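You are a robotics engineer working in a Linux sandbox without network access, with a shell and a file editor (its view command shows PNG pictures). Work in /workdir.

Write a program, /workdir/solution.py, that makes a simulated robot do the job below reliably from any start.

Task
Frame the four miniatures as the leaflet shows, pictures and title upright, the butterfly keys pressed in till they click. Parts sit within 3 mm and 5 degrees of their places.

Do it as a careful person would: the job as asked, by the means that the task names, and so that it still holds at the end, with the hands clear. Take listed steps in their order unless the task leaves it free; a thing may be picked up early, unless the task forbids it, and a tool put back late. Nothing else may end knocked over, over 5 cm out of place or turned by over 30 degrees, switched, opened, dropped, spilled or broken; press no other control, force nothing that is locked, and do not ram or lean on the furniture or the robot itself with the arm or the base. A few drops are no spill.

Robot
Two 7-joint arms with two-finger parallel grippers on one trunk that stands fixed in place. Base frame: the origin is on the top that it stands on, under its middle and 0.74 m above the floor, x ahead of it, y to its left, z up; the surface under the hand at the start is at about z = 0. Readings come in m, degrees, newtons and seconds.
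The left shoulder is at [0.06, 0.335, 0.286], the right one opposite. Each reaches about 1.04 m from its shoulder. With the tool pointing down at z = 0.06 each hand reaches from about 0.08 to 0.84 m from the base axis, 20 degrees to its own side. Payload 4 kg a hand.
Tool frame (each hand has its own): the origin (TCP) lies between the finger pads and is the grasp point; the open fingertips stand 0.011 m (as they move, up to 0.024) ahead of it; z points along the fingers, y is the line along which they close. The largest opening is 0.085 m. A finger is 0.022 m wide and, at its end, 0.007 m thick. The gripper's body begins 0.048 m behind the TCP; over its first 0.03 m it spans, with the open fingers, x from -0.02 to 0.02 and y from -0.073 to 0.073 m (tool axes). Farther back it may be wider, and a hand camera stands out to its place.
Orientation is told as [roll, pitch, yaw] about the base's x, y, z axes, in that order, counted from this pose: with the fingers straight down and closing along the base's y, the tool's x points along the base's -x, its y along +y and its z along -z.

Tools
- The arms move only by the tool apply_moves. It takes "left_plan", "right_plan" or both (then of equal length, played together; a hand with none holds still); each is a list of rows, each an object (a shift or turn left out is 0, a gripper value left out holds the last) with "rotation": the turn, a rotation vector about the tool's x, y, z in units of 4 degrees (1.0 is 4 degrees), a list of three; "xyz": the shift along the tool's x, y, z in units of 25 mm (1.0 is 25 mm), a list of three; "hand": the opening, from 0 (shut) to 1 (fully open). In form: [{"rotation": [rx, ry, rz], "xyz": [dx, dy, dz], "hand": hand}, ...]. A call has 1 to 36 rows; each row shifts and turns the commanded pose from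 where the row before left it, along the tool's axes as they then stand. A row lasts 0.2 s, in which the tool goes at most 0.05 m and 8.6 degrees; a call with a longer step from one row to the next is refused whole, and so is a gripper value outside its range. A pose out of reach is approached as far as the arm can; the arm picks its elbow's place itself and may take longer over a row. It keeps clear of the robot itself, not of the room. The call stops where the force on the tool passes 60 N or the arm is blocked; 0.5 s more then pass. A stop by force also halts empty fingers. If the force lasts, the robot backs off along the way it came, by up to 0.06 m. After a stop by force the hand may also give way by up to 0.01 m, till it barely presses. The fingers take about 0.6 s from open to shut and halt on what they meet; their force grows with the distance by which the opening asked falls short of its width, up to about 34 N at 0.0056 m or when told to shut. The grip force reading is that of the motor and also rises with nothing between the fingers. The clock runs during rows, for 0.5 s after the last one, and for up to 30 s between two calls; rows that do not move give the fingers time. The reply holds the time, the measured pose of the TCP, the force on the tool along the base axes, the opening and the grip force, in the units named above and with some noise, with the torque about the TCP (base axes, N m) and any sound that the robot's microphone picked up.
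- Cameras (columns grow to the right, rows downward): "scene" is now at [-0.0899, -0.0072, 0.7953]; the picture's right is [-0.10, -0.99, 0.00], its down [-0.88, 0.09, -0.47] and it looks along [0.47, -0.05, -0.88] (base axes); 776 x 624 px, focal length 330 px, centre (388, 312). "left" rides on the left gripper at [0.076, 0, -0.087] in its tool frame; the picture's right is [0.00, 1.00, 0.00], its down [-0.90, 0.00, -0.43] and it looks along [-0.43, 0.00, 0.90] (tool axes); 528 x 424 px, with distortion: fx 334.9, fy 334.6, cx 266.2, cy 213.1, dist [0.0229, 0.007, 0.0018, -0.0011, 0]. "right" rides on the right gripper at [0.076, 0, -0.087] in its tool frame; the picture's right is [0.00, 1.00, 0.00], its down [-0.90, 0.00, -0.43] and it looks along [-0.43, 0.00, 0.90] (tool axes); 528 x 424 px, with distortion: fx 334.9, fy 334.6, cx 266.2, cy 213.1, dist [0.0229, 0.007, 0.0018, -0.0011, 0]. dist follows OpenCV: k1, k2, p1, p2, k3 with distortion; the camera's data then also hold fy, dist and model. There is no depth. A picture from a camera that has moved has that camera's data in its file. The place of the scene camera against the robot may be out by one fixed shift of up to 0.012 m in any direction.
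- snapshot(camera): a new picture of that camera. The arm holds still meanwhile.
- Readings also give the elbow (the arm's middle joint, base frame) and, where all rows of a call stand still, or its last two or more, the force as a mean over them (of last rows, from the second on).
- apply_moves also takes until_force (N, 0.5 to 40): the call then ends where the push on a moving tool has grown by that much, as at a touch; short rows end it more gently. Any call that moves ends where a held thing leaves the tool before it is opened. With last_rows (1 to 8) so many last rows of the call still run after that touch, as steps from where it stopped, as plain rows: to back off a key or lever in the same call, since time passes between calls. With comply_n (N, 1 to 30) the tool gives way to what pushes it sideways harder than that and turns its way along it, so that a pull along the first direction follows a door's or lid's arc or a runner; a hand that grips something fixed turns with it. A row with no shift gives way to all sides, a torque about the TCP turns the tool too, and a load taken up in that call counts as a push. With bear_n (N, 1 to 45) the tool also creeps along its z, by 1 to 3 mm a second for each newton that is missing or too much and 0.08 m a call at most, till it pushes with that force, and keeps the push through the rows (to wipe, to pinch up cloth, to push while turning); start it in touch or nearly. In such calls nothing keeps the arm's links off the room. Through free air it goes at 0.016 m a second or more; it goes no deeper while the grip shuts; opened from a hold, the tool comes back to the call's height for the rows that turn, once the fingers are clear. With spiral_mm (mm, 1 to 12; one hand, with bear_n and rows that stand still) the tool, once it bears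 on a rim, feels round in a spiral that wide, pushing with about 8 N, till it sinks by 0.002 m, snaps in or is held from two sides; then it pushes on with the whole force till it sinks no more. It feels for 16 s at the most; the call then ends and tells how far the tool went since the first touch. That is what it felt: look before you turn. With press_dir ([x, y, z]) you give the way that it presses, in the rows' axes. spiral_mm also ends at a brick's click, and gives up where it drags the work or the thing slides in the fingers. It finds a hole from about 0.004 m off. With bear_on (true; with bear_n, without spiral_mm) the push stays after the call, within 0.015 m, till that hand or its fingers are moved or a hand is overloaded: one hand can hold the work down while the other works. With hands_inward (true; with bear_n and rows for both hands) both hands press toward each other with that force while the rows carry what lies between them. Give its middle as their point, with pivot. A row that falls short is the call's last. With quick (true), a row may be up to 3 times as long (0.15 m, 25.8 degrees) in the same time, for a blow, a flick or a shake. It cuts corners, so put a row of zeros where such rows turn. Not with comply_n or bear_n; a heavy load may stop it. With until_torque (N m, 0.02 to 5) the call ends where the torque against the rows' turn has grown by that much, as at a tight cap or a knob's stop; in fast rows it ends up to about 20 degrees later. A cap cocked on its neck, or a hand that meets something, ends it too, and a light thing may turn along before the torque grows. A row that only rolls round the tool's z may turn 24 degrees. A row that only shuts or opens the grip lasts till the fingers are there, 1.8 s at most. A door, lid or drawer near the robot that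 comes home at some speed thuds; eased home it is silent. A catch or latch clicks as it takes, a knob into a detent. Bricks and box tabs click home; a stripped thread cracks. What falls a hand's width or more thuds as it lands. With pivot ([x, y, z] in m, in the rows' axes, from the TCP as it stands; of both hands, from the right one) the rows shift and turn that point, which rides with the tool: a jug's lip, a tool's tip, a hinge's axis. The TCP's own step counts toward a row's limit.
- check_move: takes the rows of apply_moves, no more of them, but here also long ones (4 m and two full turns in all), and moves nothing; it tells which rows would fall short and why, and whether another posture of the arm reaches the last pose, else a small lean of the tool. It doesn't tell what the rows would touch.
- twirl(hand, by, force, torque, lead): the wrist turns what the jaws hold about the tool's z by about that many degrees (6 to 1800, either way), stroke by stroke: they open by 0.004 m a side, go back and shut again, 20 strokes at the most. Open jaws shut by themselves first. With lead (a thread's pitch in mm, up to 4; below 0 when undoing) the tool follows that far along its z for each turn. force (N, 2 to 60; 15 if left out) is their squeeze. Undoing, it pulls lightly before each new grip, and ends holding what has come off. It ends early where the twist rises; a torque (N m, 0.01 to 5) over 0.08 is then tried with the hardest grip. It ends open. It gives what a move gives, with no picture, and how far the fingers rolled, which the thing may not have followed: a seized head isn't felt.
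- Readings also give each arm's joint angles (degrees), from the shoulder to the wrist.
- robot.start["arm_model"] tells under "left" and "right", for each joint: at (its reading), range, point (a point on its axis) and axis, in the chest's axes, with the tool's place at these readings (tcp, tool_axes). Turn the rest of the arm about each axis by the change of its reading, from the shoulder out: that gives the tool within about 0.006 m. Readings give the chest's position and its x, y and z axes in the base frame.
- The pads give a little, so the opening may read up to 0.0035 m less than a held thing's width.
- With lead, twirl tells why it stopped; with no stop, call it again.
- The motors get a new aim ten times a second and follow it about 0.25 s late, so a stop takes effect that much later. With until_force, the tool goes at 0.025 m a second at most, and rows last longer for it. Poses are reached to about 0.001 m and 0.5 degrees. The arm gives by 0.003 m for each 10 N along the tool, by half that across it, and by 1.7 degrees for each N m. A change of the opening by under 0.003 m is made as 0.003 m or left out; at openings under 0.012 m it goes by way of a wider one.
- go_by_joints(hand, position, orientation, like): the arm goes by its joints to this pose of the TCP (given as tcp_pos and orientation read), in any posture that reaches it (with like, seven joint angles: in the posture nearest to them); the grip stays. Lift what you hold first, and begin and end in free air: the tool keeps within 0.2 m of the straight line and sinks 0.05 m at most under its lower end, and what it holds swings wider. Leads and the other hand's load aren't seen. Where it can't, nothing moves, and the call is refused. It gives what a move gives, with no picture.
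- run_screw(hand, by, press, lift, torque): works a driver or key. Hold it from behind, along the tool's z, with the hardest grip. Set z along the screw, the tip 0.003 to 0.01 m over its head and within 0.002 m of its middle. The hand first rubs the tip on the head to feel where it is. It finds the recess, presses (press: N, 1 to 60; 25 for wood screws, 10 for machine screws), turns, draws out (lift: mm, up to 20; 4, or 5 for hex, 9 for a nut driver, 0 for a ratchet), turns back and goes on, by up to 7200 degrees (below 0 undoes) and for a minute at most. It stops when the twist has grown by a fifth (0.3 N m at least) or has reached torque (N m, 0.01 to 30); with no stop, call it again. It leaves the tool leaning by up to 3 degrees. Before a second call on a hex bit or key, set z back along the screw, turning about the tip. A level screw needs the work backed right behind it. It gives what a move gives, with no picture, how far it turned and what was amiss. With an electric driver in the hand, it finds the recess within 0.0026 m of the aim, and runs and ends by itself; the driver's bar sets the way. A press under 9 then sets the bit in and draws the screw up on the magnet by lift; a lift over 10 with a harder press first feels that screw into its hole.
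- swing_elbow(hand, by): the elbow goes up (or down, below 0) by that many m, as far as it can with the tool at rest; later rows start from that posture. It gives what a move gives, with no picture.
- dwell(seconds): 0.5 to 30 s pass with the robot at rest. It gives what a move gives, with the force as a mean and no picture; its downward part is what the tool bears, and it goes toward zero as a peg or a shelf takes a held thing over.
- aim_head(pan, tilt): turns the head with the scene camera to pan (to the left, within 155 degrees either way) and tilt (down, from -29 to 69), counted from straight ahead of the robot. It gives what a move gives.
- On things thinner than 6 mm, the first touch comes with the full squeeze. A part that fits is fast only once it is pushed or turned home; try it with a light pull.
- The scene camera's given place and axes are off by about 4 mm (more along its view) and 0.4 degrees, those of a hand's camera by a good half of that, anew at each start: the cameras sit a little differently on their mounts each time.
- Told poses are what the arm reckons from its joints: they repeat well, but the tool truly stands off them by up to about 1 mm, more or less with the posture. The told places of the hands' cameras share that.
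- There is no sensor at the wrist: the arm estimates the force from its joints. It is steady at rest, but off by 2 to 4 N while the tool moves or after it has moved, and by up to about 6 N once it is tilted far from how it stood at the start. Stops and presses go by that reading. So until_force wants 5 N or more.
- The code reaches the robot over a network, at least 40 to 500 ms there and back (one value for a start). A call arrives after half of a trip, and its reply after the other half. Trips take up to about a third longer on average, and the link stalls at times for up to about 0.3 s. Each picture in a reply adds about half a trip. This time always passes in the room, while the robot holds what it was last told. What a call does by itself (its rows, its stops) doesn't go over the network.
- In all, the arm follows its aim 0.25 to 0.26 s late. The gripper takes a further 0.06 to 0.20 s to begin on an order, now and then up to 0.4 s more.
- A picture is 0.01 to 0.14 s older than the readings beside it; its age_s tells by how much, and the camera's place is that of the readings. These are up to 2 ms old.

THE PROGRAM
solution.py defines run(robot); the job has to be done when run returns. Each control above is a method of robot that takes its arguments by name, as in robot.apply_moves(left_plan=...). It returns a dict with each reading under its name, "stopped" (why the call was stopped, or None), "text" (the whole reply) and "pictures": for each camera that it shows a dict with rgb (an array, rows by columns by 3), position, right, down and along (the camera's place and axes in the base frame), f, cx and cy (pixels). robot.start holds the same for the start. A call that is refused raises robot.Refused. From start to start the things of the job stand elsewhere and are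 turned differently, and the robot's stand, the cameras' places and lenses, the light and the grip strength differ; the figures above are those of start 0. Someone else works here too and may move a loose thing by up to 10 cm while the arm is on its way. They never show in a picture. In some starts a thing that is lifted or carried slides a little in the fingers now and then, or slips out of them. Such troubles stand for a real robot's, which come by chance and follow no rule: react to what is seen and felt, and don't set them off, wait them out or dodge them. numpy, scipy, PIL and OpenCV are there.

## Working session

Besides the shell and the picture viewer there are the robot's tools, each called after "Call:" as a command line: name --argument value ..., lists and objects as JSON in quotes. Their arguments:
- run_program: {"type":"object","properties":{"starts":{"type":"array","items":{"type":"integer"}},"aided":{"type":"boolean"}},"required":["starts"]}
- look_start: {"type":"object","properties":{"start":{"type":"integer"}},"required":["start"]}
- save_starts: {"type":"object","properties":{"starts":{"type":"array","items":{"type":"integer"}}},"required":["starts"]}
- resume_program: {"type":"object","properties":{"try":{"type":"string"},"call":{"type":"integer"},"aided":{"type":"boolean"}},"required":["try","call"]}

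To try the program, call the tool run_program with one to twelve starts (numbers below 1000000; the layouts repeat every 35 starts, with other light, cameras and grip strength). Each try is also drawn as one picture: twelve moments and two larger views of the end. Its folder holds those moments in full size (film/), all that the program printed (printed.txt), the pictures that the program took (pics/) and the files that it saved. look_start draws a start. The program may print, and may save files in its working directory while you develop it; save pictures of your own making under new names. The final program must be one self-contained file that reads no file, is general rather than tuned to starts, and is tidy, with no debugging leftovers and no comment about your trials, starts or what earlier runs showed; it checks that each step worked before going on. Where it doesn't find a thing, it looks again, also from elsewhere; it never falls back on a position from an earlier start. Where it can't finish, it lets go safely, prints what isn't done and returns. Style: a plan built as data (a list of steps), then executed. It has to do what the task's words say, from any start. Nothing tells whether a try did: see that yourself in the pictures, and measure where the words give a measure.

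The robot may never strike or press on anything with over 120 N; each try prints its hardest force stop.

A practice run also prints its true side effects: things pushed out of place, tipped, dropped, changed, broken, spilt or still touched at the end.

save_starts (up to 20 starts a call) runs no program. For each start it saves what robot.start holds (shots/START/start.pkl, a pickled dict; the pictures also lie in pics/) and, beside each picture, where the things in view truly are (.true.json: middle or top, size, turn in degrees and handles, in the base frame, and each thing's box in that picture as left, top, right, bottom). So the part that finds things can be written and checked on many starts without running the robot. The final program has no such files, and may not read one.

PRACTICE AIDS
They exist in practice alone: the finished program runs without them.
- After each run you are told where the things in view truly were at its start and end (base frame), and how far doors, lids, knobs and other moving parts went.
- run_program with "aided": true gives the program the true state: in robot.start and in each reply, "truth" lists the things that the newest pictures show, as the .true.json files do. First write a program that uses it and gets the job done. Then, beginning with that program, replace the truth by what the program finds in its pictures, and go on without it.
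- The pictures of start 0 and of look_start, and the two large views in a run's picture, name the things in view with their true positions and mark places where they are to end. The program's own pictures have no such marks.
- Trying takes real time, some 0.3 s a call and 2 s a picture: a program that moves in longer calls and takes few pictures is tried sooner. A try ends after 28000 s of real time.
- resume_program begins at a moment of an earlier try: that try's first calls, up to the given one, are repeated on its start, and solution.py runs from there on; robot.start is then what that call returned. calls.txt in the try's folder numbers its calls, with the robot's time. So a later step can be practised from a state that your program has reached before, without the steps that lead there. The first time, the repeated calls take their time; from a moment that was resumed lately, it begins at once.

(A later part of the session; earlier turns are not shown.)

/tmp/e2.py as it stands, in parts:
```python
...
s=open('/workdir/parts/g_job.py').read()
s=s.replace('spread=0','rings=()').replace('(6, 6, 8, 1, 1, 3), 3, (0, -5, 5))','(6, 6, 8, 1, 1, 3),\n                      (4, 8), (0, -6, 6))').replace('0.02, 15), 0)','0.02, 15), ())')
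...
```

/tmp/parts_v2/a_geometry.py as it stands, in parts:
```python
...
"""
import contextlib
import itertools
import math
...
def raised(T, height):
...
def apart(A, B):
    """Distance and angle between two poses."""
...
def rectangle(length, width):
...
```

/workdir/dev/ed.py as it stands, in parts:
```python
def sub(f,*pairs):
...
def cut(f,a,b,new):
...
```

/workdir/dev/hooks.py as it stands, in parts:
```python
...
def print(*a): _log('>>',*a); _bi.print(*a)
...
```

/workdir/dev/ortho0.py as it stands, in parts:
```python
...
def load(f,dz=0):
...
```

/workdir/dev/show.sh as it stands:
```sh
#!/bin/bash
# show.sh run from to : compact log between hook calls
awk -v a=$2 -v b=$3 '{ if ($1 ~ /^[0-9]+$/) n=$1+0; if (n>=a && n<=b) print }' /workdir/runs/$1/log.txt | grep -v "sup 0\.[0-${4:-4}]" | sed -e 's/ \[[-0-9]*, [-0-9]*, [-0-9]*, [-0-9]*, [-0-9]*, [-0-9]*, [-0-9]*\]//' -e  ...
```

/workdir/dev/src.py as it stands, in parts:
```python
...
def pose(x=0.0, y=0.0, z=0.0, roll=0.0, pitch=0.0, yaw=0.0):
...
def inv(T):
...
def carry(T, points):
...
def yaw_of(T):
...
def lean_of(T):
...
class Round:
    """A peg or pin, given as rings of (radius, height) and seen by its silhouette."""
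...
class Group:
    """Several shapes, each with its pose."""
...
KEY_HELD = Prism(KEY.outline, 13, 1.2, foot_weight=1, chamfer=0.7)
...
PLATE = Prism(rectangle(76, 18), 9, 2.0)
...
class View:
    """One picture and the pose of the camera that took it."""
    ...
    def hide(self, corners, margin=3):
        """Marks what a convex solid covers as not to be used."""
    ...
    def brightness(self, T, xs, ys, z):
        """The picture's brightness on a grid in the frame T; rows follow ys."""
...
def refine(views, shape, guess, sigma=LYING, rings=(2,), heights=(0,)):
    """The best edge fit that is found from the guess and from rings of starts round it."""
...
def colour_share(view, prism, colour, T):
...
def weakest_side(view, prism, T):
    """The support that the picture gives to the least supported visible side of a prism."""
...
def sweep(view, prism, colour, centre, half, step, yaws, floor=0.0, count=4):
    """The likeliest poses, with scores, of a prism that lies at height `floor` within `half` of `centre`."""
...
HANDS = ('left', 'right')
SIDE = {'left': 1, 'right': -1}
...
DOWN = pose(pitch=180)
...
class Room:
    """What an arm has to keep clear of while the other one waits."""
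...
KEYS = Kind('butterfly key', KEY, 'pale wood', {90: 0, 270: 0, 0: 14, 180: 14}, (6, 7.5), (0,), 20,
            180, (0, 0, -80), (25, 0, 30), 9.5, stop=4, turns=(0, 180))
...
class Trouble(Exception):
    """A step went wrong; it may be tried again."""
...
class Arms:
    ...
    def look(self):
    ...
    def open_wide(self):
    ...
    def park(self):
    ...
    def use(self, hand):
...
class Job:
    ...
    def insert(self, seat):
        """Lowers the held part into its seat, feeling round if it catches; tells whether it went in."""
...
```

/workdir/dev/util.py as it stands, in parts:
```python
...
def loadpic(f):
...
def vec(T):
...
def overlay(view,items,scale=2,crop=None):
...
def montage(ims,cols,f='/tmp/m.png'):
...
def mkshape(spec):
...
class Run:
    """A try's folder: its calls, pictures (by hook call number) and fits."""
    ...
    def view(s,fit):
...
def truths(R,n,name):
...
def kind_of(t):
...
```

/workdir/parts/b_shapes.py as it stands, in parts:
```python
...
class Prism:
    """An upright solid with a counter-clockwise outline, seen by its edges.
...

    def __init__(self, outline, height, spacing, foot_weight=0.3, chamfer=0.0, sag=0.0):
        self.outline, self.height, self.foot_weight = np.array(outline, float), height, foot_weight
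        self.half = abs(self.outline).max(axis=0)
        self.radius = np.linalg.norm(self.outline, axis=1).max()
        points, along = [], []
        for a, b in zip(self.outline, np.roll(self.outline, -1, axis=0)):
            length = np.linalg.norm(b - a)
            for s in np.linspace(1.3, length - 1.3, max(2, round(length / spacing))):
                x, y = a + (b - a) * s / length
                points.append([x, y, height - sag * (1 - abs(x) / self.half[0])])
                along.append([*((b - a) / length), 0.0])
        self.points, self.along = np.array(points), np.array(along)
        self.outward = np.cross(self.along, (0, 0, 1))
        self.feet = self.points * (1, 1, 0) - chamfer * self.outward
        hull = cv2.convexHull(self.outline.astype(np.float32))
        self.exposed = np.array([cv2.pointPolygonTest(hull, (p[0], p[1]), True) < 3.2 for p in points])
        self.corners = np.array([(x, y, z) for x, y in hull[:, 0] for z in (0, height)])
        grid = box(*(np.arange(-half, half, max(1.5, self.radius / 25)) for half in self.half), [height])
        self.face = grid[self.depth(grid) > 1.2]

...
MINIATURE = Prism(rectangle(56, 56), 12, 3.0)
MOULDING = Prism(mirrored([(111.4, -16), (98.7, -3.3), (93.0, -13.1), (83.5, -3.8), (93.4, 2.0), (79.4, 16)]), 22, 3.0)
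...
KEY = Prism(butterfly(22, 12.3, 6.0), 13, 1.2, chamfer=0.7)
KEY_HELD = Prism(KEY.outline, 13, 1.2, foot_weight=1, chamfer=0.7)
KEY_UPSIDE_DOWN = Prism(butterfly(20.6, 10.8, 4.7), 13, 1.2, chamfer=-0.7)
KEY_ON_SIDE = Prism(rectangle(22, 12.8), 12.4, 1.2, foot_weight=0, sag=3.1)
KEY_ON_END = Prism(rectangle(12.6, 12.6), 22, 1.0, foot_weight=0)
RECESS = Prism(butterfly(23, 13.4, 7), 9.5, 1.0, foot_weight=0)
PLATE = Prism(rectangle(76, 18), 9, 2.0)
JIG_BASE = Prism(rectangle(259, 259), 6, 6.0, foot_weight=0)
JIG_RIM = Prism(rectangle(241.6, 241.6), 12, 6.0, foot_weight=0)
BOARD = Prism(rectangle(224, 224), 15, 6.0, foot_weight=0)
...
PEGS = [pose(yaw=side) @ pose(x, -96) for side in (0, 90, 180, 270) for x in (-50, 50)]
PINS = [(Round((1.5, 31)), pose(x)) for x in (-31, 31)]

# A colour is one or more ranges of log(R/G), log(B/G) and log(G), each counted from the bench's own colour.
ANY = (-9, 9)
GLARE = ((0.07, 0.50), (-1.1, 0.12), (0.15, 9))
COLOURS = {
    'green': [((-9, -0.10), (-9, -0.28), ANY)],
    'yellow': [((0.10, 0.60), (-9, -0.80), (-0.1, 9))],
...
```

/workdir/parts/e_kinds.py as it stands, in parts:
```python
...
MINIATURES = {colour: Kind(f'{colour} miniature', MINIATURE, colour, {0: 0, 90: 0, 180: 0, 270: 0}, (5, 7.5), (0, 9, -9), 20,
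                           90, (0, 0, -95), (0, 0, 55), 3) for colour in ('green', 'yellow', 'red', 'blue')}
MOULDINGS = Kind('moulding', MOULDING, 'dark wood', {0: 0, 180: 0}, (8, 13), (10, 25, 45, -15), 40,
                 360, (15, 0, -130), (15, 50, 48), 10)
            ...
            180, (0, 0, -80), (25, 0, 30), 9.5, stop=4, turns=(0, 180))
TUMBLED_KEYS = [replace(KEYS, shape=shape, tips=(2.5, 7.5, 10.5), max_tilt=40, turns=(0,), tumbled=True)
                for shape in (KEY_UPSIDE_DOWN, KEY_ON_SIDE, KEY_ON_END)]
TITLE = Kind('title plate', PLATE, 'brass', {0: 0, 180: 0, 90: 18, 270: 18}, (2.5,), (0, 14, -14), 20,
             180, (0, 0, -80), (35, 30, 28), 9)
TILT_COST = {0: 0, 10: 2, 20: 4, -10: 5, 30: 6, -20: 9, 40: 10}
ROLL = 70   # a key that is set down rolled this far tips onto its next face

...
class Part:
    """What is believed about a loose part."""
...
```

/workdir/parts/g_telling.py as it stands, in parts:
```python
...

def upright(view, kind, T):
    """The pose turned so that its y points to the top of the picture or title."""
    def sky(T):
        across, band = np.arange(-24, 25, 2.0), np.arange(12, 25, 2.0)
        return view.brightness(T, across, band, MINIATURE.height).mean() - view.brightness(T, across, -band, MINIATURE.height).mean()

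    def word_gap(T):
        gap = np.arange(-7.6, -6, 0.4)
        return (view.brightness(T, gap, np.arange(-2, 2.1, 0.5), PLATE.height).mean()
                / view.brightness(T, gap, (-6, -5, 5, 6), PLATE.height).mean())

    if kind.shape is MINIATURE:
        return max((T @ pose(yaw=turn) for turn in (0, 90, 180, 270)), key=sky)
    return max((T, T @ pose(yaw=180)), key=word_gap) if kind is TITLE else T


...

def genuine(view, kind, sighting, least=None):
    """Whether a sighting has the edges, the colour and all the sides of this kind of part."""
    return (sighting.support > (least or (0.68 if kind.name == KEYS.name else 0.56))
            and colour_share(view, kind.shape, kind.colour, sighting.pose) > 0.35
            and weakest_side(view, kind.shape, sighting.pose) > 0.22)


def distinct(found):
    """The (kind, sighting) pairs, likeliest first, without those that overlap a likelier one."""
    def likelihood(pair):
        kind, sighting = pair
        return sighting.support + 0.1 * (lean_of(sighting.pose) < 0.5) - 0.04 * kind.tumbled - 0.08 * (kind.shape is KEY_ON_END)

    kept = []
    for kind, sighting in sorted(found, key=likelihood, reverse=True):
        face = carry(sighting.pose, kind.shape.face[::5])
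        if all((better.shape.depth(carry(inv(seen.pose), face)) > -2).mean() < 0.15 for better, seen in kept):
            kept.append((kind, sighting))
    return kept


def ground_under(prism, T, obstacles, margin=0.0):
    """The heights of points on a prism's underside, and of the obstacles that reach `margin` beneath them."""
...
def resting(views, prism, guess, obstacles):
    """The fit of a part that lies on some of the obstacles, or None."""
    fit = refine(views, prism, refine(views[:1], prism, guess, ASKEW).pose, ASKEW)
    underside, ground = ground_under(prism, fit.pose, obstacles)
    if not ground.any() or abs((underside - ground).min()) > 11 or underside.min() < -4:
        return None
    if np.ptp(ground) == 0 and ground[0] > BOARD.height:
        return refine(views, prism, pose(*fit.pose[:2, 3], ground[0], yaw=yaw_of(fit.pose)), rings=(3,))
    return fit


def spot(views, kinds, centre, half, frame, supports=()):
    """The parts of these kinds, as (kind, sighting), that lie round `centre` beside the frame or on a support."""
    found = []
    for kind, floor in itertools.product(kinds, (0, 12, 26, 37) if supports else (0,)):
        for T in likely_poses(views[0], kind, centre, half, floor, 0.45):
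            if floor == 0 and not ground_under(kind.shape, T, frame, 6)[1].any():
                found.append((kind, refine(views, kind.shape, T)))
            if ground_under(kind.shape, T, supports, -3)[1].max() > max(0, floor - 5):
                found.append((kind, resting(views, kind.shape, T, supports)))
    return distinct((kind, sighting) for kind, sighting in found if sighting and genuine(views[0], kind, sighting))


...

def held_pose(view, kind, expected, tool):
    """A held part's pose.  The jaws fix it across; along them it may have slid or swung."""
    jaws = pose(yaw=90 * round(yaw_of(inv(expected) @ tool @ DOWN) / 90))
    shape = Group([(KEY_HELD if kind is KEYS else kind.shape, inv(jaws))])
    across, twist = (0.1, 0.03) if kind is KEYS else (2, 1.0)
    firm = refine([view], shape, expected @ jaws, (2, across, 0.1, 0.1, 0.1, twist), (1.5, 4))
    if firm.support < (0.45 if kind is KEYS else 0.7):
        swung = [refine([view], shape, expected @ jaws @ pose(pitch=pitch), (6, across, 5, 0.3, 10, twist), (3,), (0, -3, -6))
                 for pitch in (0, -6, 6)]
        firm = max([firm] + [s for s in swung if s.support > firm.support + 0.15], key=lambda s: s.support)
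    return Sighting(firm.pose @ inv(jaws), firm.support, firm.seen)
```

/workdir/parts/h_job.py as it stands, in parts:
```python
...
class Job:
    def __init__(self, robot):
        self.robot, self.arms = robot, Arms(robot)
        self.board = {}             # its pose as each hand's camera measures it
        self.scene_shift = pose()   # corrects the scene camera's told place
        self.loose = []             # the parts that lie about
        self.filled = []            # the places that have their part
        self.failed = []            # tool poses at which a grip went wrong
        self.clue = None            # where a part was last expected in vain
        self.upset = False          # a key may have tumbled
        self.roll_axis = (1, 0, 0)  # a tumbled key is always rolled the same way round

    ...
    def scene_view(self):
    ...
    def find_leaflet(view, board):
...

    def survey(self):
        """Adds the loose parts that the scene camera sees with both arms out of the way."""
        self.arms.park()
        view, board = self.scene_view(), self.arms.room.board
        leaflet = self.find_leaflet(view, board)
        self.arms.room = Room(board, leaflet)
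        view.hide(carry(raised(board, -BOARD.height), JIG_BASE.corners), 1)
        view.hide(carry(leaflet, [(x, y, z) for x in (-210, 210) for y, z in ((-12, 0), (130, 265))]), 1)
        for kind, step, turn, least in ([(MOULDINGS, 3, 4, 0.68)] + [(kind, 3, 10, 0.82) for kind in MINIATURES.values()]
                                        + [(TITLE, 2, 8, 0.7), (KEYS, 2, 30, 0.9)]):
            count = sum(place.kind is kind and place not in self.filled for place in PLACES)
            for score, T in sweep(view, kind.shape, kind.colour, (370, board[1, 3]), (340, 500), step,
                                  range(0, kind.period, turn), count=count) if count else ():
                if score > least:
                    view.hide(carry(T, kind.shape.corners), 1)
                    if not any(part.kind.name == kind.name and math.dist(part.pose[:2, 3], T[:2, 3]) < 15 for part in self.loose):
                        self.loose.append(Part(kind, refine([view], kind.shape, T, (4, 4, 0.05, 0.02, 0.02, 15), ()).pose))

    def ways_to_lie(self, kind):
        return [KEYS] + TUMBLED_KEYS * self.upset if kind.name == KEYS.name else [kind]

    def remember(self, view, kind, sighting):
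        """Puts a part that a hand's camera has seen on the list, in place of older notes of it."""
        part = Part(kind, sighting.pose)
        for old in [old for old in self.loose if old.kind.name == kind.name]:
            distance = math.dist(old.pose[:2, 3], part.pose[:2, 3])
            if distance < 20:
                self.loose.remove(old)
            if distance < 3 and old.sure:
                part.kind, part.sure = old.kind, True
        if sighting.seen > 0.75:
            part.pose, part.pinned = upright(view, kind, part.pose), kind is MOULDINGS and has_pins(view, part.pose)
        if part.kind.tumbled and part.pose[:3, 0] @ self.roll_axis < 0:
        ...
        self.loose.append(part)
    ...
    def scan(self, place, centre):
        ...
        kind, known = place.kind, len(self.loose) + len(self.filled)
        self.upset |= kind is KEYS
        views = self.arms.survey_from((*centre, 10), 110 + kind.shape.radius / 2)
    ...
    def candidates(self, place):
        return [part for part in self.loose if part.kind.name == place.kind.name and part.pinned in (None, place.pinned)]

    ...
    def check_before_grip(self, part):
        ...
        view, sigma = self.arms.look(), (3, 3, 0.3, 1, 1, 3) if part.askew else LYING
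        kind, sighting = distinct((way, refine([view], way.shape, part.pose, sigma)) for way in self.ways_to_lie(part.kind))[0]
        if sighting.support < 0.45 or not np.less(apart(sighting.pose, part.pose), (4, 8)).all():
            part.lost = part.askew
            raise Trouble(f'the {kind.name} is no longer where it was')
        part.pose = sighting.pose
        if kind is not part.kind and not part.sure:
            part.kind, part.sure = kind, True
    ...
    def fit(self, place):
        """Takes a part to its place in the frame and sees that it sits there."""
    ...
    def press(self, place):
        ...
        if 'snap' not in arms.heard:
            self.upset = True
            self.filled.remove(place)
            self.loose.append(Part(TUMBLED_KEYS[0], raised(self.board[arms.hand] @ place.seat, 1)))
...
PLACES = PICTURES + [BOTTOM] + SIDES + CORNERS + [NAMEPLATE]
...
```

```bash
cd /workdir; cat > /tmp/held3.py <<'E'
import sys; sys.path.insert(0,'/workdir/dev')
from util import *
from multiprocessing import Pool
rows=[r for r in pickle.load(open('/tmp/held.pkl','rb')) if r['name'] in('PLATE','KEY','KEY_HELD')]
HOLE=Round((2.5,9))
PL=Group([(PLATE,pose()),(HOLE,pose(31)),(HOLE,pose(-31))])
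def work(r):
    v=View(loadpic(r['file']),r['cam']); v.free=np.unpackbits(r['free'])[:v.free.size].reshape(v.free.shape).copy()
    kind=kind_of(r['t']); expected,tool=r['expected'],r['tool']
    jaws = pose(yaw=90 * round(yaw_of(inv(expected) @ tool @ DOWN) / 90))
    shape = Group([(KEY_HELD if kind is KEYS else PL, inv(jaws))])
    across, twist = (0.1, 0.03) if kind is KEYS else (2, 1.0)
    firm = refine([v], shape, expected @ jaws, (2, across, 0.1, 0.1, 0.1, twist), (1.5, 4))
    slid=[refine([v], shape, expected @ jaws@pose(z=z), (0.03, across, 2, 0.03, 0.03, twist), ()) for z in (-2,-3.5,-5)]
    swung = [refine([v], shape, expected @ jaws @ pose(pitch=pitch), (6, across, 5, 0.3, 10, twist), (3,), (0, -3, -6)) for pitch in (0, -6, 6)]
    f=lambda s:(s.support,vec(inv(expected@jaws)@s.pose))
    t=r['t']; P=np.array([t['centre'][0]*1000,t['centre'][1]*1000,t['foot_top_z'][0]*1000])
    return dict(d=r['d'],n=r['n'],name=r['name'],true=carry(inv(expected@jaws),P),tilt=t['tilt'],firm=f(firm),slid=f(max(slid,key=lambda s:s.support)),swung=f(max(swung,key=lambda s:s.support)))
with Pool(2) as p: out=p.map(work,rows)
for name in('KEY','PLATE'):
    o=[q for q in out if q['name'].startswith(name)]
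    o.sort(key=lambda q:q['firm'][0]-q['slid'][0])
    print(name,len(o), 'firm x',np.percentile([q['firm'][1][0] for q in o],[0,5,50,95,100]).round(1))
    for q in o[:13]+[q for q in o[13:] if abs(q['true'][2])>1.5]:
        print(' ',q['d'][2:],q['n'],'true',q['true'].round(1),q['tilt'],*['| %.2f %s'%(q[k][0],q[k][1][[0,1,2,4]].round(1)) for k in('firm','slid','swung')])
E
time python3 /tmp/held3.py
```

```text
KEY 59 firm x [-1.  -0.7 -0.1  0.4  0.6]
  1_start4 189 true [ 0.7 -0.   0.2] 0 | 0.75 [ 0.2  0.  -0.  -0. ] | 0.80 [ 0.  -0.   0.1 -0. ] | 0.98 [ 3.3  0.  -5.   3.5]
  0_start1 186 true [ 0.8 -0.4 -0.2] 0 | 0.71 [ 0.1  0.  -0.  -0. ] | 0.75 [ 0.  0.  0. -0.] | 0.90 [ 0.4  0.1  0.1 -2.1]
  0_start5 163 true [-0.4  0.2  0. ] 0 | 0.68 [-0.9  0.  -0.  -0. ] | 0.71 [ 0.   0.  -1.5  0. ] | 0.98 [ 2.2  0.  -5.2  3.7]
  1_start9 163 true [-0.   0.2 -0.7] 0 | 0.67 [-0.3  0.  -0.  -0. ] | 0.70 [ 0.   0.  -0.6 -0. ] | 0.93 [ 3.   0.1 -5.4  3.7]
  1_start10 168 true [-0.   0.5 -0.2] 0 | 0.65 [-0.4  0.  -0.  -0. ] | 0.67 [ 0.   0.  -0.6 -0. ] | 0.88 [ 3.1  0.1 -5.4  3.7]
  1_start4 166 true [ 0.3 -0.8 -0.3] 0 | 0.69 [-0.7  0.  -0.  -0. ] | 0.71 [ 0.  -0.  -1.1 -0. ] | 0.84 [ 2.8 -0.  -5.8  3.7]
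  0_start3 798 true [ 0.7  0.2 -0.1] 0 | 0.71 [0.6 0.  0.  0. ] | 0.73 [0.  0.  0.9 0. ] | 0.93 [ 2.9  0.1 -4.   3.6]
  0_start8 237 true [-0.4 -0.4  0.2] 0 | 0.60 [-0.2 -0.  -0.  -0. ] | 0.62 [ 0.   0.  -0.6 -0. ] | 0.84 [ 3.5 -0.  -6.   2.8]
  1_start12 183 true [-0.9  0.6  0.5] 1 | 0.67 [0.1 0.  0.  0. ] | 0.68 [0.  0.  0.3 0. ] | 0.89 [ 1.7  0.  -4.3  2.8]
  0_start5 205 true [ 0.1 -0.1 -0.2] 0 | 0.64 [-0.1  0.  -0.   0. ] | 0.65 [ 0.   0.  -0.7 -0. ] | 0.89 [ 3.5  0.1 -5.9  2.8]
  0_start4 228 true [-0.5 -0.1  0.2] 0 | 0.69 [-0.5 -0.  -0.  -0. ] | 0.70 [ 0.  -0.  -0.8 -0. ] | 0.89 [ 2.8  0.1 -5.2  2.8]
  0_start8 174 true [ 0.8  0.7 -0.4] 0 | 0.68 [-0.2  0.  -0.  -0. ] | 0.69 [ 0.   0.  -0.3 -0. ] | 0.86 [ 3.3 -0.  -5.6  3.9]
  0_start7 233 true [-0.9 -0.1  0.2] 0 | 0.69 [-1. -0. -0. -0.] | 0.70 [-0.  -0.  -1.5  0. ] | 0.88 [ 1.3  0.  -4.1  3.8]
  0_start4 248 true [ 0.7 -0.3 -2. ] 0 | 0.77 [-0.8  0.1  0.   0. ] | 0.77 [ 0.  -0.  -1.9 -0. ] | 0.96 [ 3.   0.1 -6.9  3.3]
PLATE 13 firm x [-3.8 -2.  -0.1  0.2  0.3]
  1_start1 354 true [-0.2  0.2 -3.8] 0 | 0.65 [-3.8 -0.3 -0.   0. ] | 0.82 [ 0.   0.4 -4.1  0. ] | 0.84 [ 1.9  0.2 -7.1 -2.1]
  1_start1 385 true [ 0.5 -0.4 -0.9] 180 | 0.69 [-0.2  0.2 -0.   0. ] | 0.82 [ 0.   0.3 -1.  -0. ] | 0.87 [ 0.3  0.3 -2.2 -1.6]
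  1_start9 250 true [-0.4  0.2 -0.4] 0 | 0.86 [-0.1  0.  -0.1  0.1] | 0.90 [ 0.   0.1 -0.4  0. ] | 0.92 [ 0.2  0.1 -0.8 -0. ]
  0_start5 278 true [ 0.3  0.4 -0.5] 0 | 0.75 [ 0.   0.1 -0.   0. ] | 0.76 [ 0.   0.1 -0.2  0. ] | 0.79 [ 0.3  0.1 -0.6 -0. ]
  1_start6 253 true [-0.4  0.8 -0.1] 0 | 0.74 [-0.   0.1 -0.1  0.1] | 0.75 [ 0.   0.2 -0.2  0. ] | 0.85 [ 2.   0.1 -3.  -1.9]
  1_start10 258 true [-0.4 -0.5  0.1] 0 | 0.93 [-0.   0.4 -0.   0. ] | 0.93 [ 0.   0.4 -0.1  0. ] | 0.93 [ 0.1  0.4 -0.3 -0.1]
  0_start2 261 true [ 1.3  0.1 -0.6] 0 | 0.85 [-0.6 -0.2 -0.1  0.1] | 0.84 [-0.  -0.2 -0.9 -0. ] | 0.89 [-0.2 -0.2 -0.7 -0.2]
  1_start1 359 true [ 3.8  1.2 -3.2] 0 | 0.66 [ 0.1  0.5 -0.   0. ] | 0.65 [ 0.   0.2 -0.1  0. ] | 0.84 [ 5.7  0.9 -6.8 -2.1]
  1_start3 259 true [-0.6 -0.1  0. ] 1 | 0.93 [-0.2  0.4  0.  -0. ] | 0.92 [-0.   0.4 -0.2 -0. ] | 0.93 [-0.1  0.4 -0.1 -0.1]
  0_start7 254 true [-0.1 -0.1 -0.2] 0 | 0.88 [-0.2  0.  -0.   0. ] | 0.86 [-0.  -0.  -0.3 -0. ] | 0.87 [-0.3  0.   0.1  0.2]
  0_start8 257 true [ 0.1  0.8 -0.2] 0 | 0.91 [ 0.3 -0.1 -0.   0. ] | 0.88 [ 0.  -0.1  0.3  0. ] | 0.90 [ 0.3 -0.1 -0.   0. ]
  1_start12 269 true [ 0.4 -0.5  0.1] 1 | 0.82 [ 0.1  0.4 -0.1  0.1] | 0.78 [ 0.   0.4 -0.1  0. ] | 0.75 [ 2.8  0.1 -4.1 -3. ]
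  1_start4 261 true [-0.8 -0.4  0.1] 0 | 0.88 [-0.8  0.  -0.1  0.1] | 0.80 [-0.  0. -1. -0.] | 0.90 [-0.5  0.  -0.6 -0.2]
real	0m15.039s
user	0m26.539s
sys	0m0.367s
```

```bash
cd /workdir; dev/show.sh 011_start6 126 140 0; cat > /tmp/h4.py <<'E'
import sys; sys.path.insert(0,'/workdir/dev')
from util import *
R=Run('011_start6')
fs=[f for f in R.fits if f['n']==134 and f['who'] in('held_pose','<listcomp>')]
v=R.view(fs[0]); print(truths(R,134,'mould'))
best=max(fs,key=lambda f:f['support'])
montage([overlay(v,[(mkshape(f['shape']),f['pose'],(0,0,255))],2) for f in (fs[0],best)],2)
for f in fs: print(vec(f['pose']),f['support'],f['seen'])
E
python3 /tmp/h4.py
```

```text
126 apply r t 273.3 [376.6,250.6,30.7] [-0.1,-0.1,-179.4] F [0.3,-1.2,0.4] w 32.0 36.8 
127 apply r t 275.0 [377.0,250.7,91.4] [-0.1,0,-179.4] F [1.1,-0.5,-1.9] w 32.0 37.1 
128 go_by r t 280.7 [390.4,-75.4,94.3] [0.2,0,-90.1] F [1.4,0.4,-2.3] w 32.0 37.1 
129 snapshot right
 fit held_pose group [390.61,-81.55,63.53,0.2,0.08,-89.97] d [-3.51,0.11,-0.06,0,-0.02,0.13] sup 0.75 seen 0.49
 fit measure group [440.95,-70.72,14.94,0,-0.01,89.93] d [-0.42,-0.16,-0.06,0,-0.01,-0.05] sup 0.95 seen 0.30
130 apply r t 282.3 [443.6,-64.9,74.6] [0.1,0,-90.1] F [0.8,-0.6,-1.2] w 32.0 37.2 
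131 apply r {uf8.0} t 284.9 [441.6,-64.9,59.1] [0.3,-0.4,-89.9] F [1.5,0.3,0.8] w 32.0 36.5 touch 
132 apply r t 286.2 [440.8,-64.0,91.2] [0,0,-90.3] F [0.3,0.3,-2.8] w 32.0 36.7 
133 go_by r t 287.5 [390.3,-74.8,94.0] [0,-0.1,-90.2] F [1.6,-0.3,-2.9] w 32.0 37.3 
134 snapshot right
 fit held_pose group [390.42,-86.62,63.25,0,-0.01,-89.53] d [5.61,0.03,0.01,0,0.01,0.54] sup 0.64 seen 0.51
 fit held_pose group [390.46,-82.53,63.65,0.01,-5.38,-90.22] d [1.53,0.07,0.41,0.01,-5.36,-0.15] sup 0.76 seen 0.49
 fit held_pose group [390.46,-82.57,63.64,0.01,-5.54,-90.24] d [1.59,0.07,0.23,-0.01,0.48,-0.17] sup 0.77 seen 0.49
 fit held_pose group [391.03,-86.41,60.31,0.07,-0.19,-89.41] d [5.68,0.64,-2.35,0,-6.17,0.66] sup 0.64 seen 0.54
 fit measure group [441.07,-70.78,14.99,0,0,90.06] d [-0.48,-0.28,-0.01,0,0,0.08] sup 0.92 seen 0.31
135 apply r t 289.3 [443.9,-58.8,75.1] [-0.2,0,-90.7] F [-0.4,0.3,-0.1] w 32.0 37.0 
136 apply r {uf8.0} t 293.0 [441.0,-59.5,45.3] [-0.2,0.3,-90.5] F [1.6,0.8,1.8] w 32.0 36.3 touch 
137 apply r t 294.3 [441.3,-59.0,44.8] [0,-0.1,-90.5] F [0.6,0.4,-1.7] w 37.1 0.0 
138 apply r t 295.6 [440.8,-59.2,80.5] [0.1,-0.1,-90.5] F [1.7,0.1,-1.9] w 37.1 0.1 
139 apply r t 297.3 [441.2,-46.3,176.4] [-0.1,0.2,-90.0] F [0.9,0.5,-1.6] w 85.3 0.1 
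140 snapshot right
 fit sits group [345.31,-70.59,14.79,0.06,0.03,-90.24] d [0.32,0.52,-0.21,0.06,0.03,-0.22] sup 0.82 seen 0.61
 fit sits MOULDING [441.16,-69.78,14.96,-0.05,-0.07,89.53] d [1.2,0.16,-0.42,0,-0.04,-0.24] sup 0.92 seen 1.00
[([0.249, -0.071, 0.031], -90.0, 0, [0.015, 0.046]), ([0.39, -0.086, 0.075], 90.0, 5, [0.054, 0.097]), ([0.353, -0.399, 0.011], -3.0, 0, [0.0, 0.022]), ([0.345, -0.167, 0.026], 0.0, 0, [0.015, 0.037])]
[390.42 -86.62  63.25  -0.    -0.01 -89.53] 0.6440105390826998 0.5120137299771167
[390.46 -82.53  63.65   0.01  -5.38 -90.22] 0.762554936673889 0.48592342342342343
[390.46 -82.57  63.64   0.01  -5.54 -90.24] 0.7734718284795475 0.49155405405405406
[391.03 -86.41  60.31   0.07  -0.19 -89.41] 0.637331741589602 0.5365990990990991
```

View /tmp/m.png

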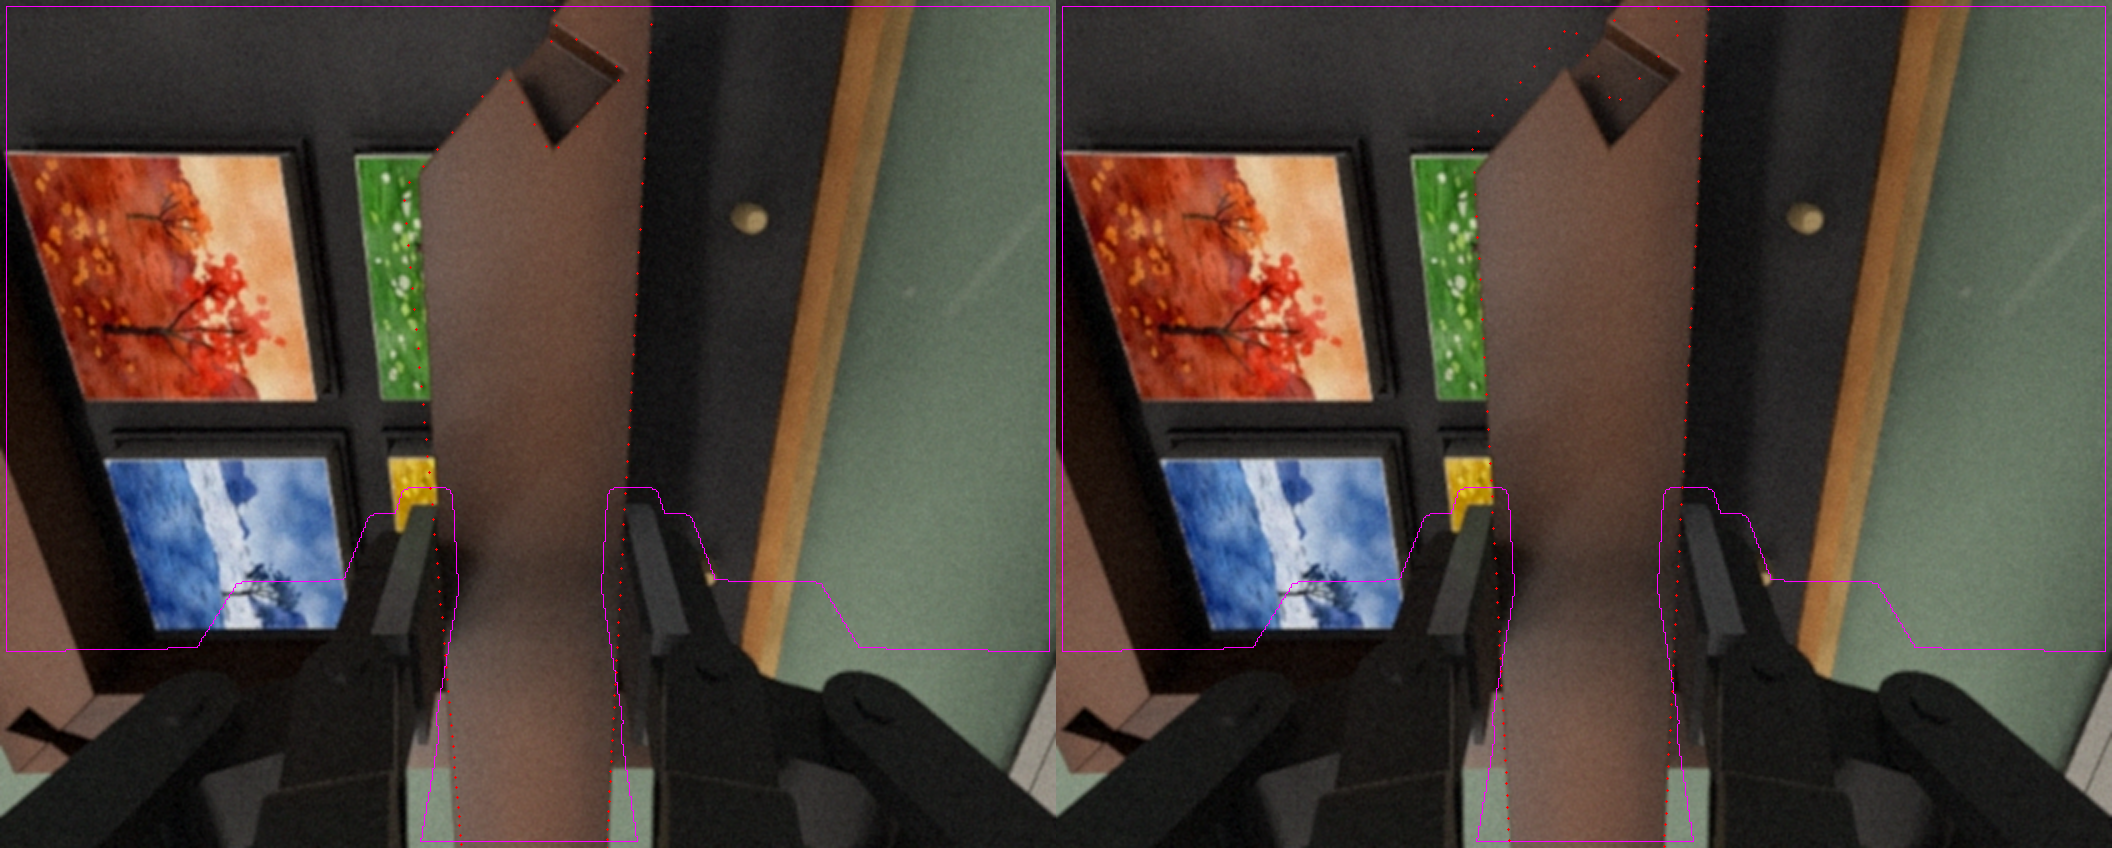

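```bash
cd /workdir; python3 - <<'E'
import sys; sys.path.insert(0,'dev')
from ed import *
sub('parts/b_shapes.py',
"def __init__(self, outline, height, spacing, foot_weight=0.3, chamfer=0.0, sag=0.0):",
"def __init__(self, outline, height, spacing, foot_weight=0.3, chamfer=0.0, sag=0.0, most=200):",
"max(2, round(length / spacing))","min(most, max(2, round(length / spacing)))",
"""KEY_HELD = Prism(KEY.outline, 13, 1.2, foot_weight=1, chamfer=0.7)
""","",
"""PINS = [(Round((1.5, 31)), pose(x)) for x in (-31, 31)]
""","""PINS = [(Round((1.5, 31)), pose(x)) for x in (-31, 31)]
# What is measured of a part in the fingers stresses the features that fix it along the jaws.
IN_HAND = {MINIATURE: MINIATURE,
           MOULDING: Prism(MOULDING.outline, 22, 1.5, most=50),
           KEY: Prism(KEY.outline, 13, 1.2, foot_weight=1, chamfer=0.7),
           PLATE: Group([(PLATE, pose())] + [(Round((2.5, PLATE.height)), T) for _, T in PINS])}
""")
cut('parts/g_telling.py','def held_pose(',None,'''def held_pose(view, kind, expected, tool):
    """A held part's pose.  The jaws fix it across; between them it may have slid down or swung."""
    jaws = pose(yaw=90 * round(yaw_of(inv(expected) @ tool @ DOWN) / 90))
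    shape, guess = Group([(IN_HAND[kind.shape], inv(jaws))]), expected @ jaws
    across, twist = (0.1, 0.03) if kind is KEYS else (2, 1.0)
    starts = [(pose(x), (2, 0.1, 0.1)) for x in (0, -2, 2, -4, 4)] + [(pose(z=z), (0.03, 2, 0.03)) for z in (0, -2, -3.5, -5)]
    if kind is not KEYS:
        starts += [(pose(x, 0, z, pitch=pitch), (6, 5, 10)) for x in (0, -4, 4) for z in (0, -4) for pitch in (0, -5, 5)]

    def likelihood(sighting):
        along, _, down = carry(inv(guess), sighting.pose[:3, 3])
        return sighting.support - 0.04 * max(0, abs(along) - 1) - 0.015 * abs(down) - 0.03 * lean_of(inv(guess) @ sighting.pose)

    best = max((refine([view], shape, guess @ start, (along, across, down, 0.1, swing, twist), (1.5,))
                for start, (along, down, swing) in starts), key=likelihood)
    return replace(best, pose=best.pose @ inv(jaws))


''')
E
python3 dev/build.py; cat > /tmp/held5.py <<'E'
import sys; sys.path.insert(0,'/workdir/dev')
from util import *
from multiprocessing import Pool
rows=pickle.load(open('/tmp/held.pkl','rb'))
def work(r):
    v=View(loadpic(r['file']),r['cam']); v.free=np.unpackbits(r['free'])[:v.free.size].reshape(v.free.shape).copy()
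    kind=kind_of(r['t']); expected,tool=r['expected'],r['tool']
    jaws = pose(yaw=90 * round(yaw_of(inv(expected) @ tool @ DOWN) / 90))
    t0=time.process_time(); s=held_pose(v,kind,expected,tool); dt=time.process_time()-t0
    t=r['t']; P=np.array(t['centre'])*1000
    mid=carry(s.pose,(0,0,15.5 if 'pinned' in t['name'] else kind.shape.height/2))
    return dict(d=r['d'],n=r['n'],name=r['name'],err=(mid-P)@(expected@jaws)[:3,:3],tilt=t['tilt'],sup=s.support,off=vec(inv(expected@jaws)@s.pose@jaws),dt=dt)
with Pool(2) as p: out=p.map(work,rows)
for name in('MINIATURE','MOULDING','KEY','PLATE'):
    o=[q for q in out if q['name'].startswith(name)]
    o.sort(key=lambda q:-max(abs(q['err'][0]),abs(q['err'][2])/1.5))
    print(name,len(o),'rms',np.sqrt(np.mean([q['err']**2 for q in o],axis=0)),'min sup %.2f'%min(q['sup'] for q in o),'time %.1f'%np.mean([q['dt'] for q in o]))
    for q in o[:5]+[q for q in o[5:] if abs(q['off'][[0,2,4]]).max()>2]:
        print(' ',q['d'][2:],q['n'],'err',q['err'].round(1),q['tilt'],'%.2f'%q['sup'],q['off'].round(1))
E
time python3 /tmp/held5.py
```

```text
1552 lines
MINIATURE 64 rms [0.65 0.56 0.55] min sup 0.79 time 0.8
  0_start2 94 err [ 1.4  1.1 -0.4] 0 0.93 [ 0.6  0.6 -1.1  0.   0.1 -0.3]
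  0_start4 76 err [ 1.4  0.2 -1.1] 0 0.82 [ 0.8  0.4 -0.8  0.   0.3 -0.1]
  1_start4 39 err [ 1.4  0.4 -0.6] 0 0.90 [ 0.7  0.3 -0.4  0.1 -0.9 -0.4]
  1_start1 60 err [1.2 0.9 0.2] 0 0.94 [ 0.8  0.1 -0.4 -0.   0.6 -0.1]
  0_start8 32 err [ 1.2  0.1 -1.2] 0 0.90 [ 1.   0.2 -0.9  0.   0.1  0.1]
  1_start3 59 err [ 0.2 -0.1  0.2] 1 0.95 [-0.3  0.1 -4.5  0.   0.2 -0.1]
MOULDING 61 rms [0.83 0.53 0.88] min sup 0.55 time 0.9
  1_start6 134 err [-5.  -0.1  2.2] 5 0.55 [-0.  -0.5  3.  -0.  -0.   0.5]
  1_start6 114 err [-0.   1.1 -2.2] 0 0.68 [ 0.3  0.2 -0.8 -0.   0.2 -0. ]
  0_start6 129 err [ 1.4 -0.1 -0.3] 0 0.73 [ 1.   0.   0.  -0.   0.7  0.1]
  1_start9 148 err [-0.  -0.4 -1.8] 0 0.76 [ 1.2 -0.  -1.6  0.  -0.3  0.3]
  0_start6 99 err [ 0.6  0.4 -1.7] 0 0.77 [-0.   0.1 -0.8  0.  -0.   0.1]
  0_start4 139 err [-0.  -0.6 -1.2] 1 0.74 [-0.8  0.1 -2.6  0.   1.1 -0.1]
  0_start1 97 err [-0.6  0.7 -1.1] 0 0.81 [-2.7  0.1 -1.6  0.   0.1 -0.1]
  1_start3 91 err [-0.4 -0.7 -1.1] 1 0.75 [-1.2  0.  -2.5  0.   0.8 -0.1]
KEY 59 rms [0.55 0.52 0.54] min sup 0.53 time 0.3
  0_start4 248 err [-1.5  0.3  1.5] 0 0.77 [-0.8  0.   0.   0.   0.  -0. ]
  1_start10 188 err [-1.4  0.2  0.2] 0 0.63 [ 0.2  0.1 -0.  -0.  -0.  -0. ]
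  0_start4 184 err [-1.   0.8 -0.5] 0 0.68 [ 0.   0.  -0.3 -0.  -0.  -0. ]
  1_start1 332 err [-1.  -0.2 -0.8] 0 0.72 [-0.3  0.   0.   0.   0.  -0. ]
  0_start5 184 err [-0.9  0.1  0.4] 0 0.68 [ 0.1  0.  -0.   0.  -0.  -0. ]
PLATE 13 rms [1.16 0.61 1.2 ] min sup 0.67 time 0.9
  1_start1 359 err [-3.7 -0.7  3.7] 0 0.67 [ 0.1  0.5 -0.  -0.   0.   0.4]
  0_start2 261 err [-1.6 -0.3 -0.6] 0 0.89 [-0.2 -0.2 -0.7 -0.  -0.2  0.3]
  1_start4 261 err [ 0.3  0.4 -1.2] 0 0.90 [-0.5  0.  -0.6 -0.  -0.1 -0.1]
  1_start9 250 err [ 0.7 -0.2 -0.9] 0 0.92 [ 0.2  0.1 -0.7 -0.  -0.  -0.1]
  1_start1 354 err [ 0.5  0.1 -0.3] 0 0.85 [ 0.3  0.4 -4.6 -0.  -0.2 -0.1]
real	1m14.195s
user	2m19.670s
sys	0m0.652s
```

```bash
cd /workdir; grep -n "IN_HAND" parts/*.py | head -3; python3 - <<'E'
import sys; sys.path.insert(0,'dev')
from ed import *
sub('parts/b_shapes.py',
"""PLATE = Prism(rectangle(76, 18), 9, 2.0)
""","""PLATE = Prism(rectangle(76, 18), 9, 2.0)
PLATE_ON_SIDE = Prism(rectangle(76, 9), 18, 2.0, foot_weight=0.6)
""",
"""# What is measured of a part in the fingers""","""HOLES = Group((Round((2.5, PLATE.height)), T) for _, T in PINS)
# What is measured of a part in the fingers""",
"PLATE: Group([(PLATE, pose())] + [(Round((2.5, PLATE.height)), T) for _, T in PINS])}",
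"PLATE: Group([(PLATE, pose()), (HOLES, pose())])}")
sub('parts/e_kinds.py',
"""TUMBLED_KEYS = [replace(KEYS, shape=shape, tips=(2.5, 7.5, 10.5), max_tilt=40, turns=(0,), tumbled=True)
                for shape in (KEY_UPSIDE_DOWN, KEY_ON_SIDE, KEY_ON_END)]
""","",
"""TILT_COST = {""","""TUMBLED_KEYS = [replace(KEYS, shape=shape, tips=(2.5, 7.5, 10.5), max_tilt=40, turns=(0,), tumbled=True)
                for shape in (KEY_UPSIDE_DOWN, KEY_ON_SIDE, KEY_ON_END)]
TUMBLED_TITLES = [replace(TITLE, shape=shape, spins={90: 0, 270: 0}, tips=tips, max_tilt=40, tumbled=True)
                  for shape, tips in ((PLATE, (1.5,)), (PLATE_ON_SIDE, (2.5, 7)))]
WAYS_TO_LIE = {KEYS.name: [KEYS] + TUMBLED_KEYS, TITLE.name: [TITLE] + TUMBLED_TITLES}
TILT_COST = {""",
"# a key that is set down","# a part that is set down")
sub('parts/g_telling.py',
'''def upright(view, kind, T):''','''def blankness(view, T, start, end):
    """How bright a stretch of the plate's line of lettering is against the brass beside it."""
    along = np.arange(start, end, 0.4)
    line, beside = (view.brightness(T, along, across, PLATE.height).mean() for across in (np.arange(-2, 2.1, 0.5), (-6, -5, 5, 6)))
    return line / (beside + 1)


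def upright(view, kind, T):''',
'''    def word_gap(T):
        gap = np.arange(-7.6, -6, 0.4)
        return (view.brightness(T, gap, np.arange(-2, 2.1, 0.5), PLATE.height).mean()
                / view.brightness(T, gap, (-6, -5, 5, 6), PLATE.height).mean())
''','''    def word_gap(T):
        return blankness(view, T, -7.6, -6)
''')
cut('parts/g_telling.py','def genuine(','def distinct(','''def right_face(view, kind, sighting):
    """Whether a flat plate shows its holes, and its lettering or its bare back as this kind does."""
    return (kind.shape is not PLATE or sighting.seen < 0.75
            or (blankness(view, sighting.pose, -26, 26) > 0.94) == kind.tumbled
            and refine([view], HOLES, sighting.pose, (0.5, 0.5, 0.05, 0.02, 0.02, 0.5), ()).support > 0.3)


def genuine(view, kind, sighting, least=None):
    """Whether a sighting has the edges, the colour, all the sides and the face of this kind of part."""
    return (sighting.support > (least or (0.68 if kind.name == KEYS.name else 0.56))
            and sighting.seen > 0.75 * kind.tumbled
            and colour_share(view, kind.shape, kind.colour, sighting.pose) > 0.35
            and weakest_side(view, kind.shape, sighting.pose) > 0.22
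            and right_face(view, kind, sighting))


''')
sub('parts/g_telling.py',
"""                found.append((kind, refine(views, kind.shape, T)))
            if ground_under(kind.shape, T, supports, -3)[1].max() > max(0, floor - 5):
                found.append((kind, resting(views, kind.shape, T, supports)))
    return distinct((kind, sighting) for kind, sighting in found if sighting and genuine(views[0], kind, sighting))
""","""                found.append((kind, refine(views[:1], kind.shape, T), None))
            if ground_under(kind.shape, T, supports, -3)[1].max() > max(0, floor - 5):
                found.append((kind, resting(views, kind.shape, T, supports), 0.78 if kind.tumbled else None))
    return distinct((kind, sighting) for kind, sighting, least in found if sighting and genuine(views[0], kind, sighting, least))
""",
"if not ground.any() or abs((underside - ground).min()) > 11 or underside.min() < -4:",
"if fit.seen < 0.8 or not ground.any() or abs((underside - ground).min()) > 11 or underside.min() < -4:")
sub('parts/h_job.py',
"self.upset = False          # a key may have tumbled","self.upset = set()          # names of the kinds of which one may have tumbled",
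"# a tumbled key is always","# a tumbled part is always",
"self.upset |= kind is KEYS","self.upset.add(kind.name)",
"            self.upset = True\n","            self.upset.add(KEYS.name)\n",
"return [KEYS] + TUMBLED_KEYS * self.upset if kind.name == KEYS.name else [kind]",
"return WAYS_TO_LIE.get(kind.name, [kind]) if kind.name in self.upset else [kind]",
"""                self.loose.remove(old)
            if distance < 3 and old.sure:
""","""                self.loose.remove(old)
                part.pinned = old.pinned
            if distance < 3 and old.sure:
""",
"""        kind, sighting = distinct((way, refine([view], way.shape, part.pose, sigma)) for way in self.ways_to_lie(part.kind))[0]
        if sighting.support < 0.45 or not np.less(apart(sighting.pose, part.pose), (4, 8)).all():
            part.lost = part.askew
            raise Trouble(f'the {kind.name} is no longer where it was')
        part.pose = sighting.pose
""","""        fits = [(way, refine([view], way.shape, part.pose, sigma)) for way in self.ways_to_lie(part.kind)]
        found = distinct((way, sighting) for way, sighting in fits if sighting.support > 0.45 and right_face(view, way, sighting)
                         and np.less(apart(sighting.pose, part.pose), (4, 8)).all())
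        if not found:
            part.lost = part.askew
            raise Trouble(f'the {part.kind.name} is no longer where it was')
        kind, part.pose = found[0][0], found[0][1].pose
""")
cut('parts/h_job.py','    def survey(self):','    def ways_to_lie(','''    def overviews(self):
        """Yields pictures of the bench: the scene camera's, then the parked hands' of what the arms hide from it."""
        self.arms.park()
        view, board = self.scene_view(), self.arms.room.board
        self.arms.room = Room(board, self.find_leaflet(view, board))
        yield view
        for hand in sorted(HANDS, key=lambda hand: -SIDE[hand] * board[1, 3]):
            self.arms.use(hand)
            self.arms.open_wide()
            yield self.arms.look()

    def like(self, kind):
        return [part for part in self.loose if part.kind.name == kind.name]

    def survey(self):
        """Adds the loose parts that show from high above, till there is one for each empty place."""
        needed = collections.Counter(place.kind for place in PLACES if place not in self.filled)
        for view in self.overviews():
            room = self.arms.room
            view.hide(carry(raised(room.board, -BOARD.height), JIG_BASE.corners), 1)
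            view.hide(carry(room.leaflet, [(x, y, z) for x in (-210, 210) for y, z in ((-12, 0), (130, 265))]), 1)
            for part in self.loose:
                view.hide(carry(part.pose, part.kind.shape.corners), 1)
            for kind, step, turn, least in SURVEY:
                missing = needed[kind] - len(self.like(kind))
                for score, T in sweep(view, kind.shape, kind.colour, (370, room.board[1, 3]), (340, 500), step,
                                      range(0, kind.period, turn), count=missing) if missing > 0 else ():
                    if score > least:
                        self.loose.append(Part(kind, refine([view], kind.shape, T, (4, 4, 0.05, 0.02, 0.02, 15), ()).pose))
                        view.hide(carry(T, kind.shape.corners), 1)
            if all(len(self.like(kind)) >= count for kind, count in needed.items()):
                return

''')
sub('parts/h_job.py',
"for old in [old for old in self.loose if old.kind.name == kind.name]:","for old in self.like(kind):",
"return [part for part in self.loose if part.kind.name == place.kind.name and part.pinned in (None, place.pinned)]",
"return [part for part in self.like(place.kind) if part.pinned in (None, place.pinned)]")
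sub('parts/e_kinds.py',"TILT_COST = {","""# How each kind is sought from high above: the steps in place and turn, and the least score.
SURVEY = ([(MOULDINGS, 3, 4, 0.68)] + [(kind, 3, 10, 0.82) for kind in MINIATURES.values()]
          + [(TITLE, 2, 8, 0.7), (KEYS, 2, 30, 0.9)])
TILT_COST = {""")
sub('parts/a_geometry.py',"import contextlib\n","import collections\nimport contextlib\n")
E
python3 dev/build.py; grep -n "def survey" -A26 parts/h_job.py | head -5
```

```text
parts/b_shapes.py:96:IN_HAND = {MINIATURE: MINIATURE,
parts/g_telling.py:112:    shape, guess = Group([(IN_HAND[kind.shape], inv(jaws))]), expected @ jaws
1593 lines
88:    def survey(self):
89-        """Adds the loose parts that show from high above, till there is one for each empty place."""
90-        needed = collections.Counter(place.kind for place in PLACES if place not in self.filled)
91-        for view in self.overviews():
92-            room = self.arms.room
```

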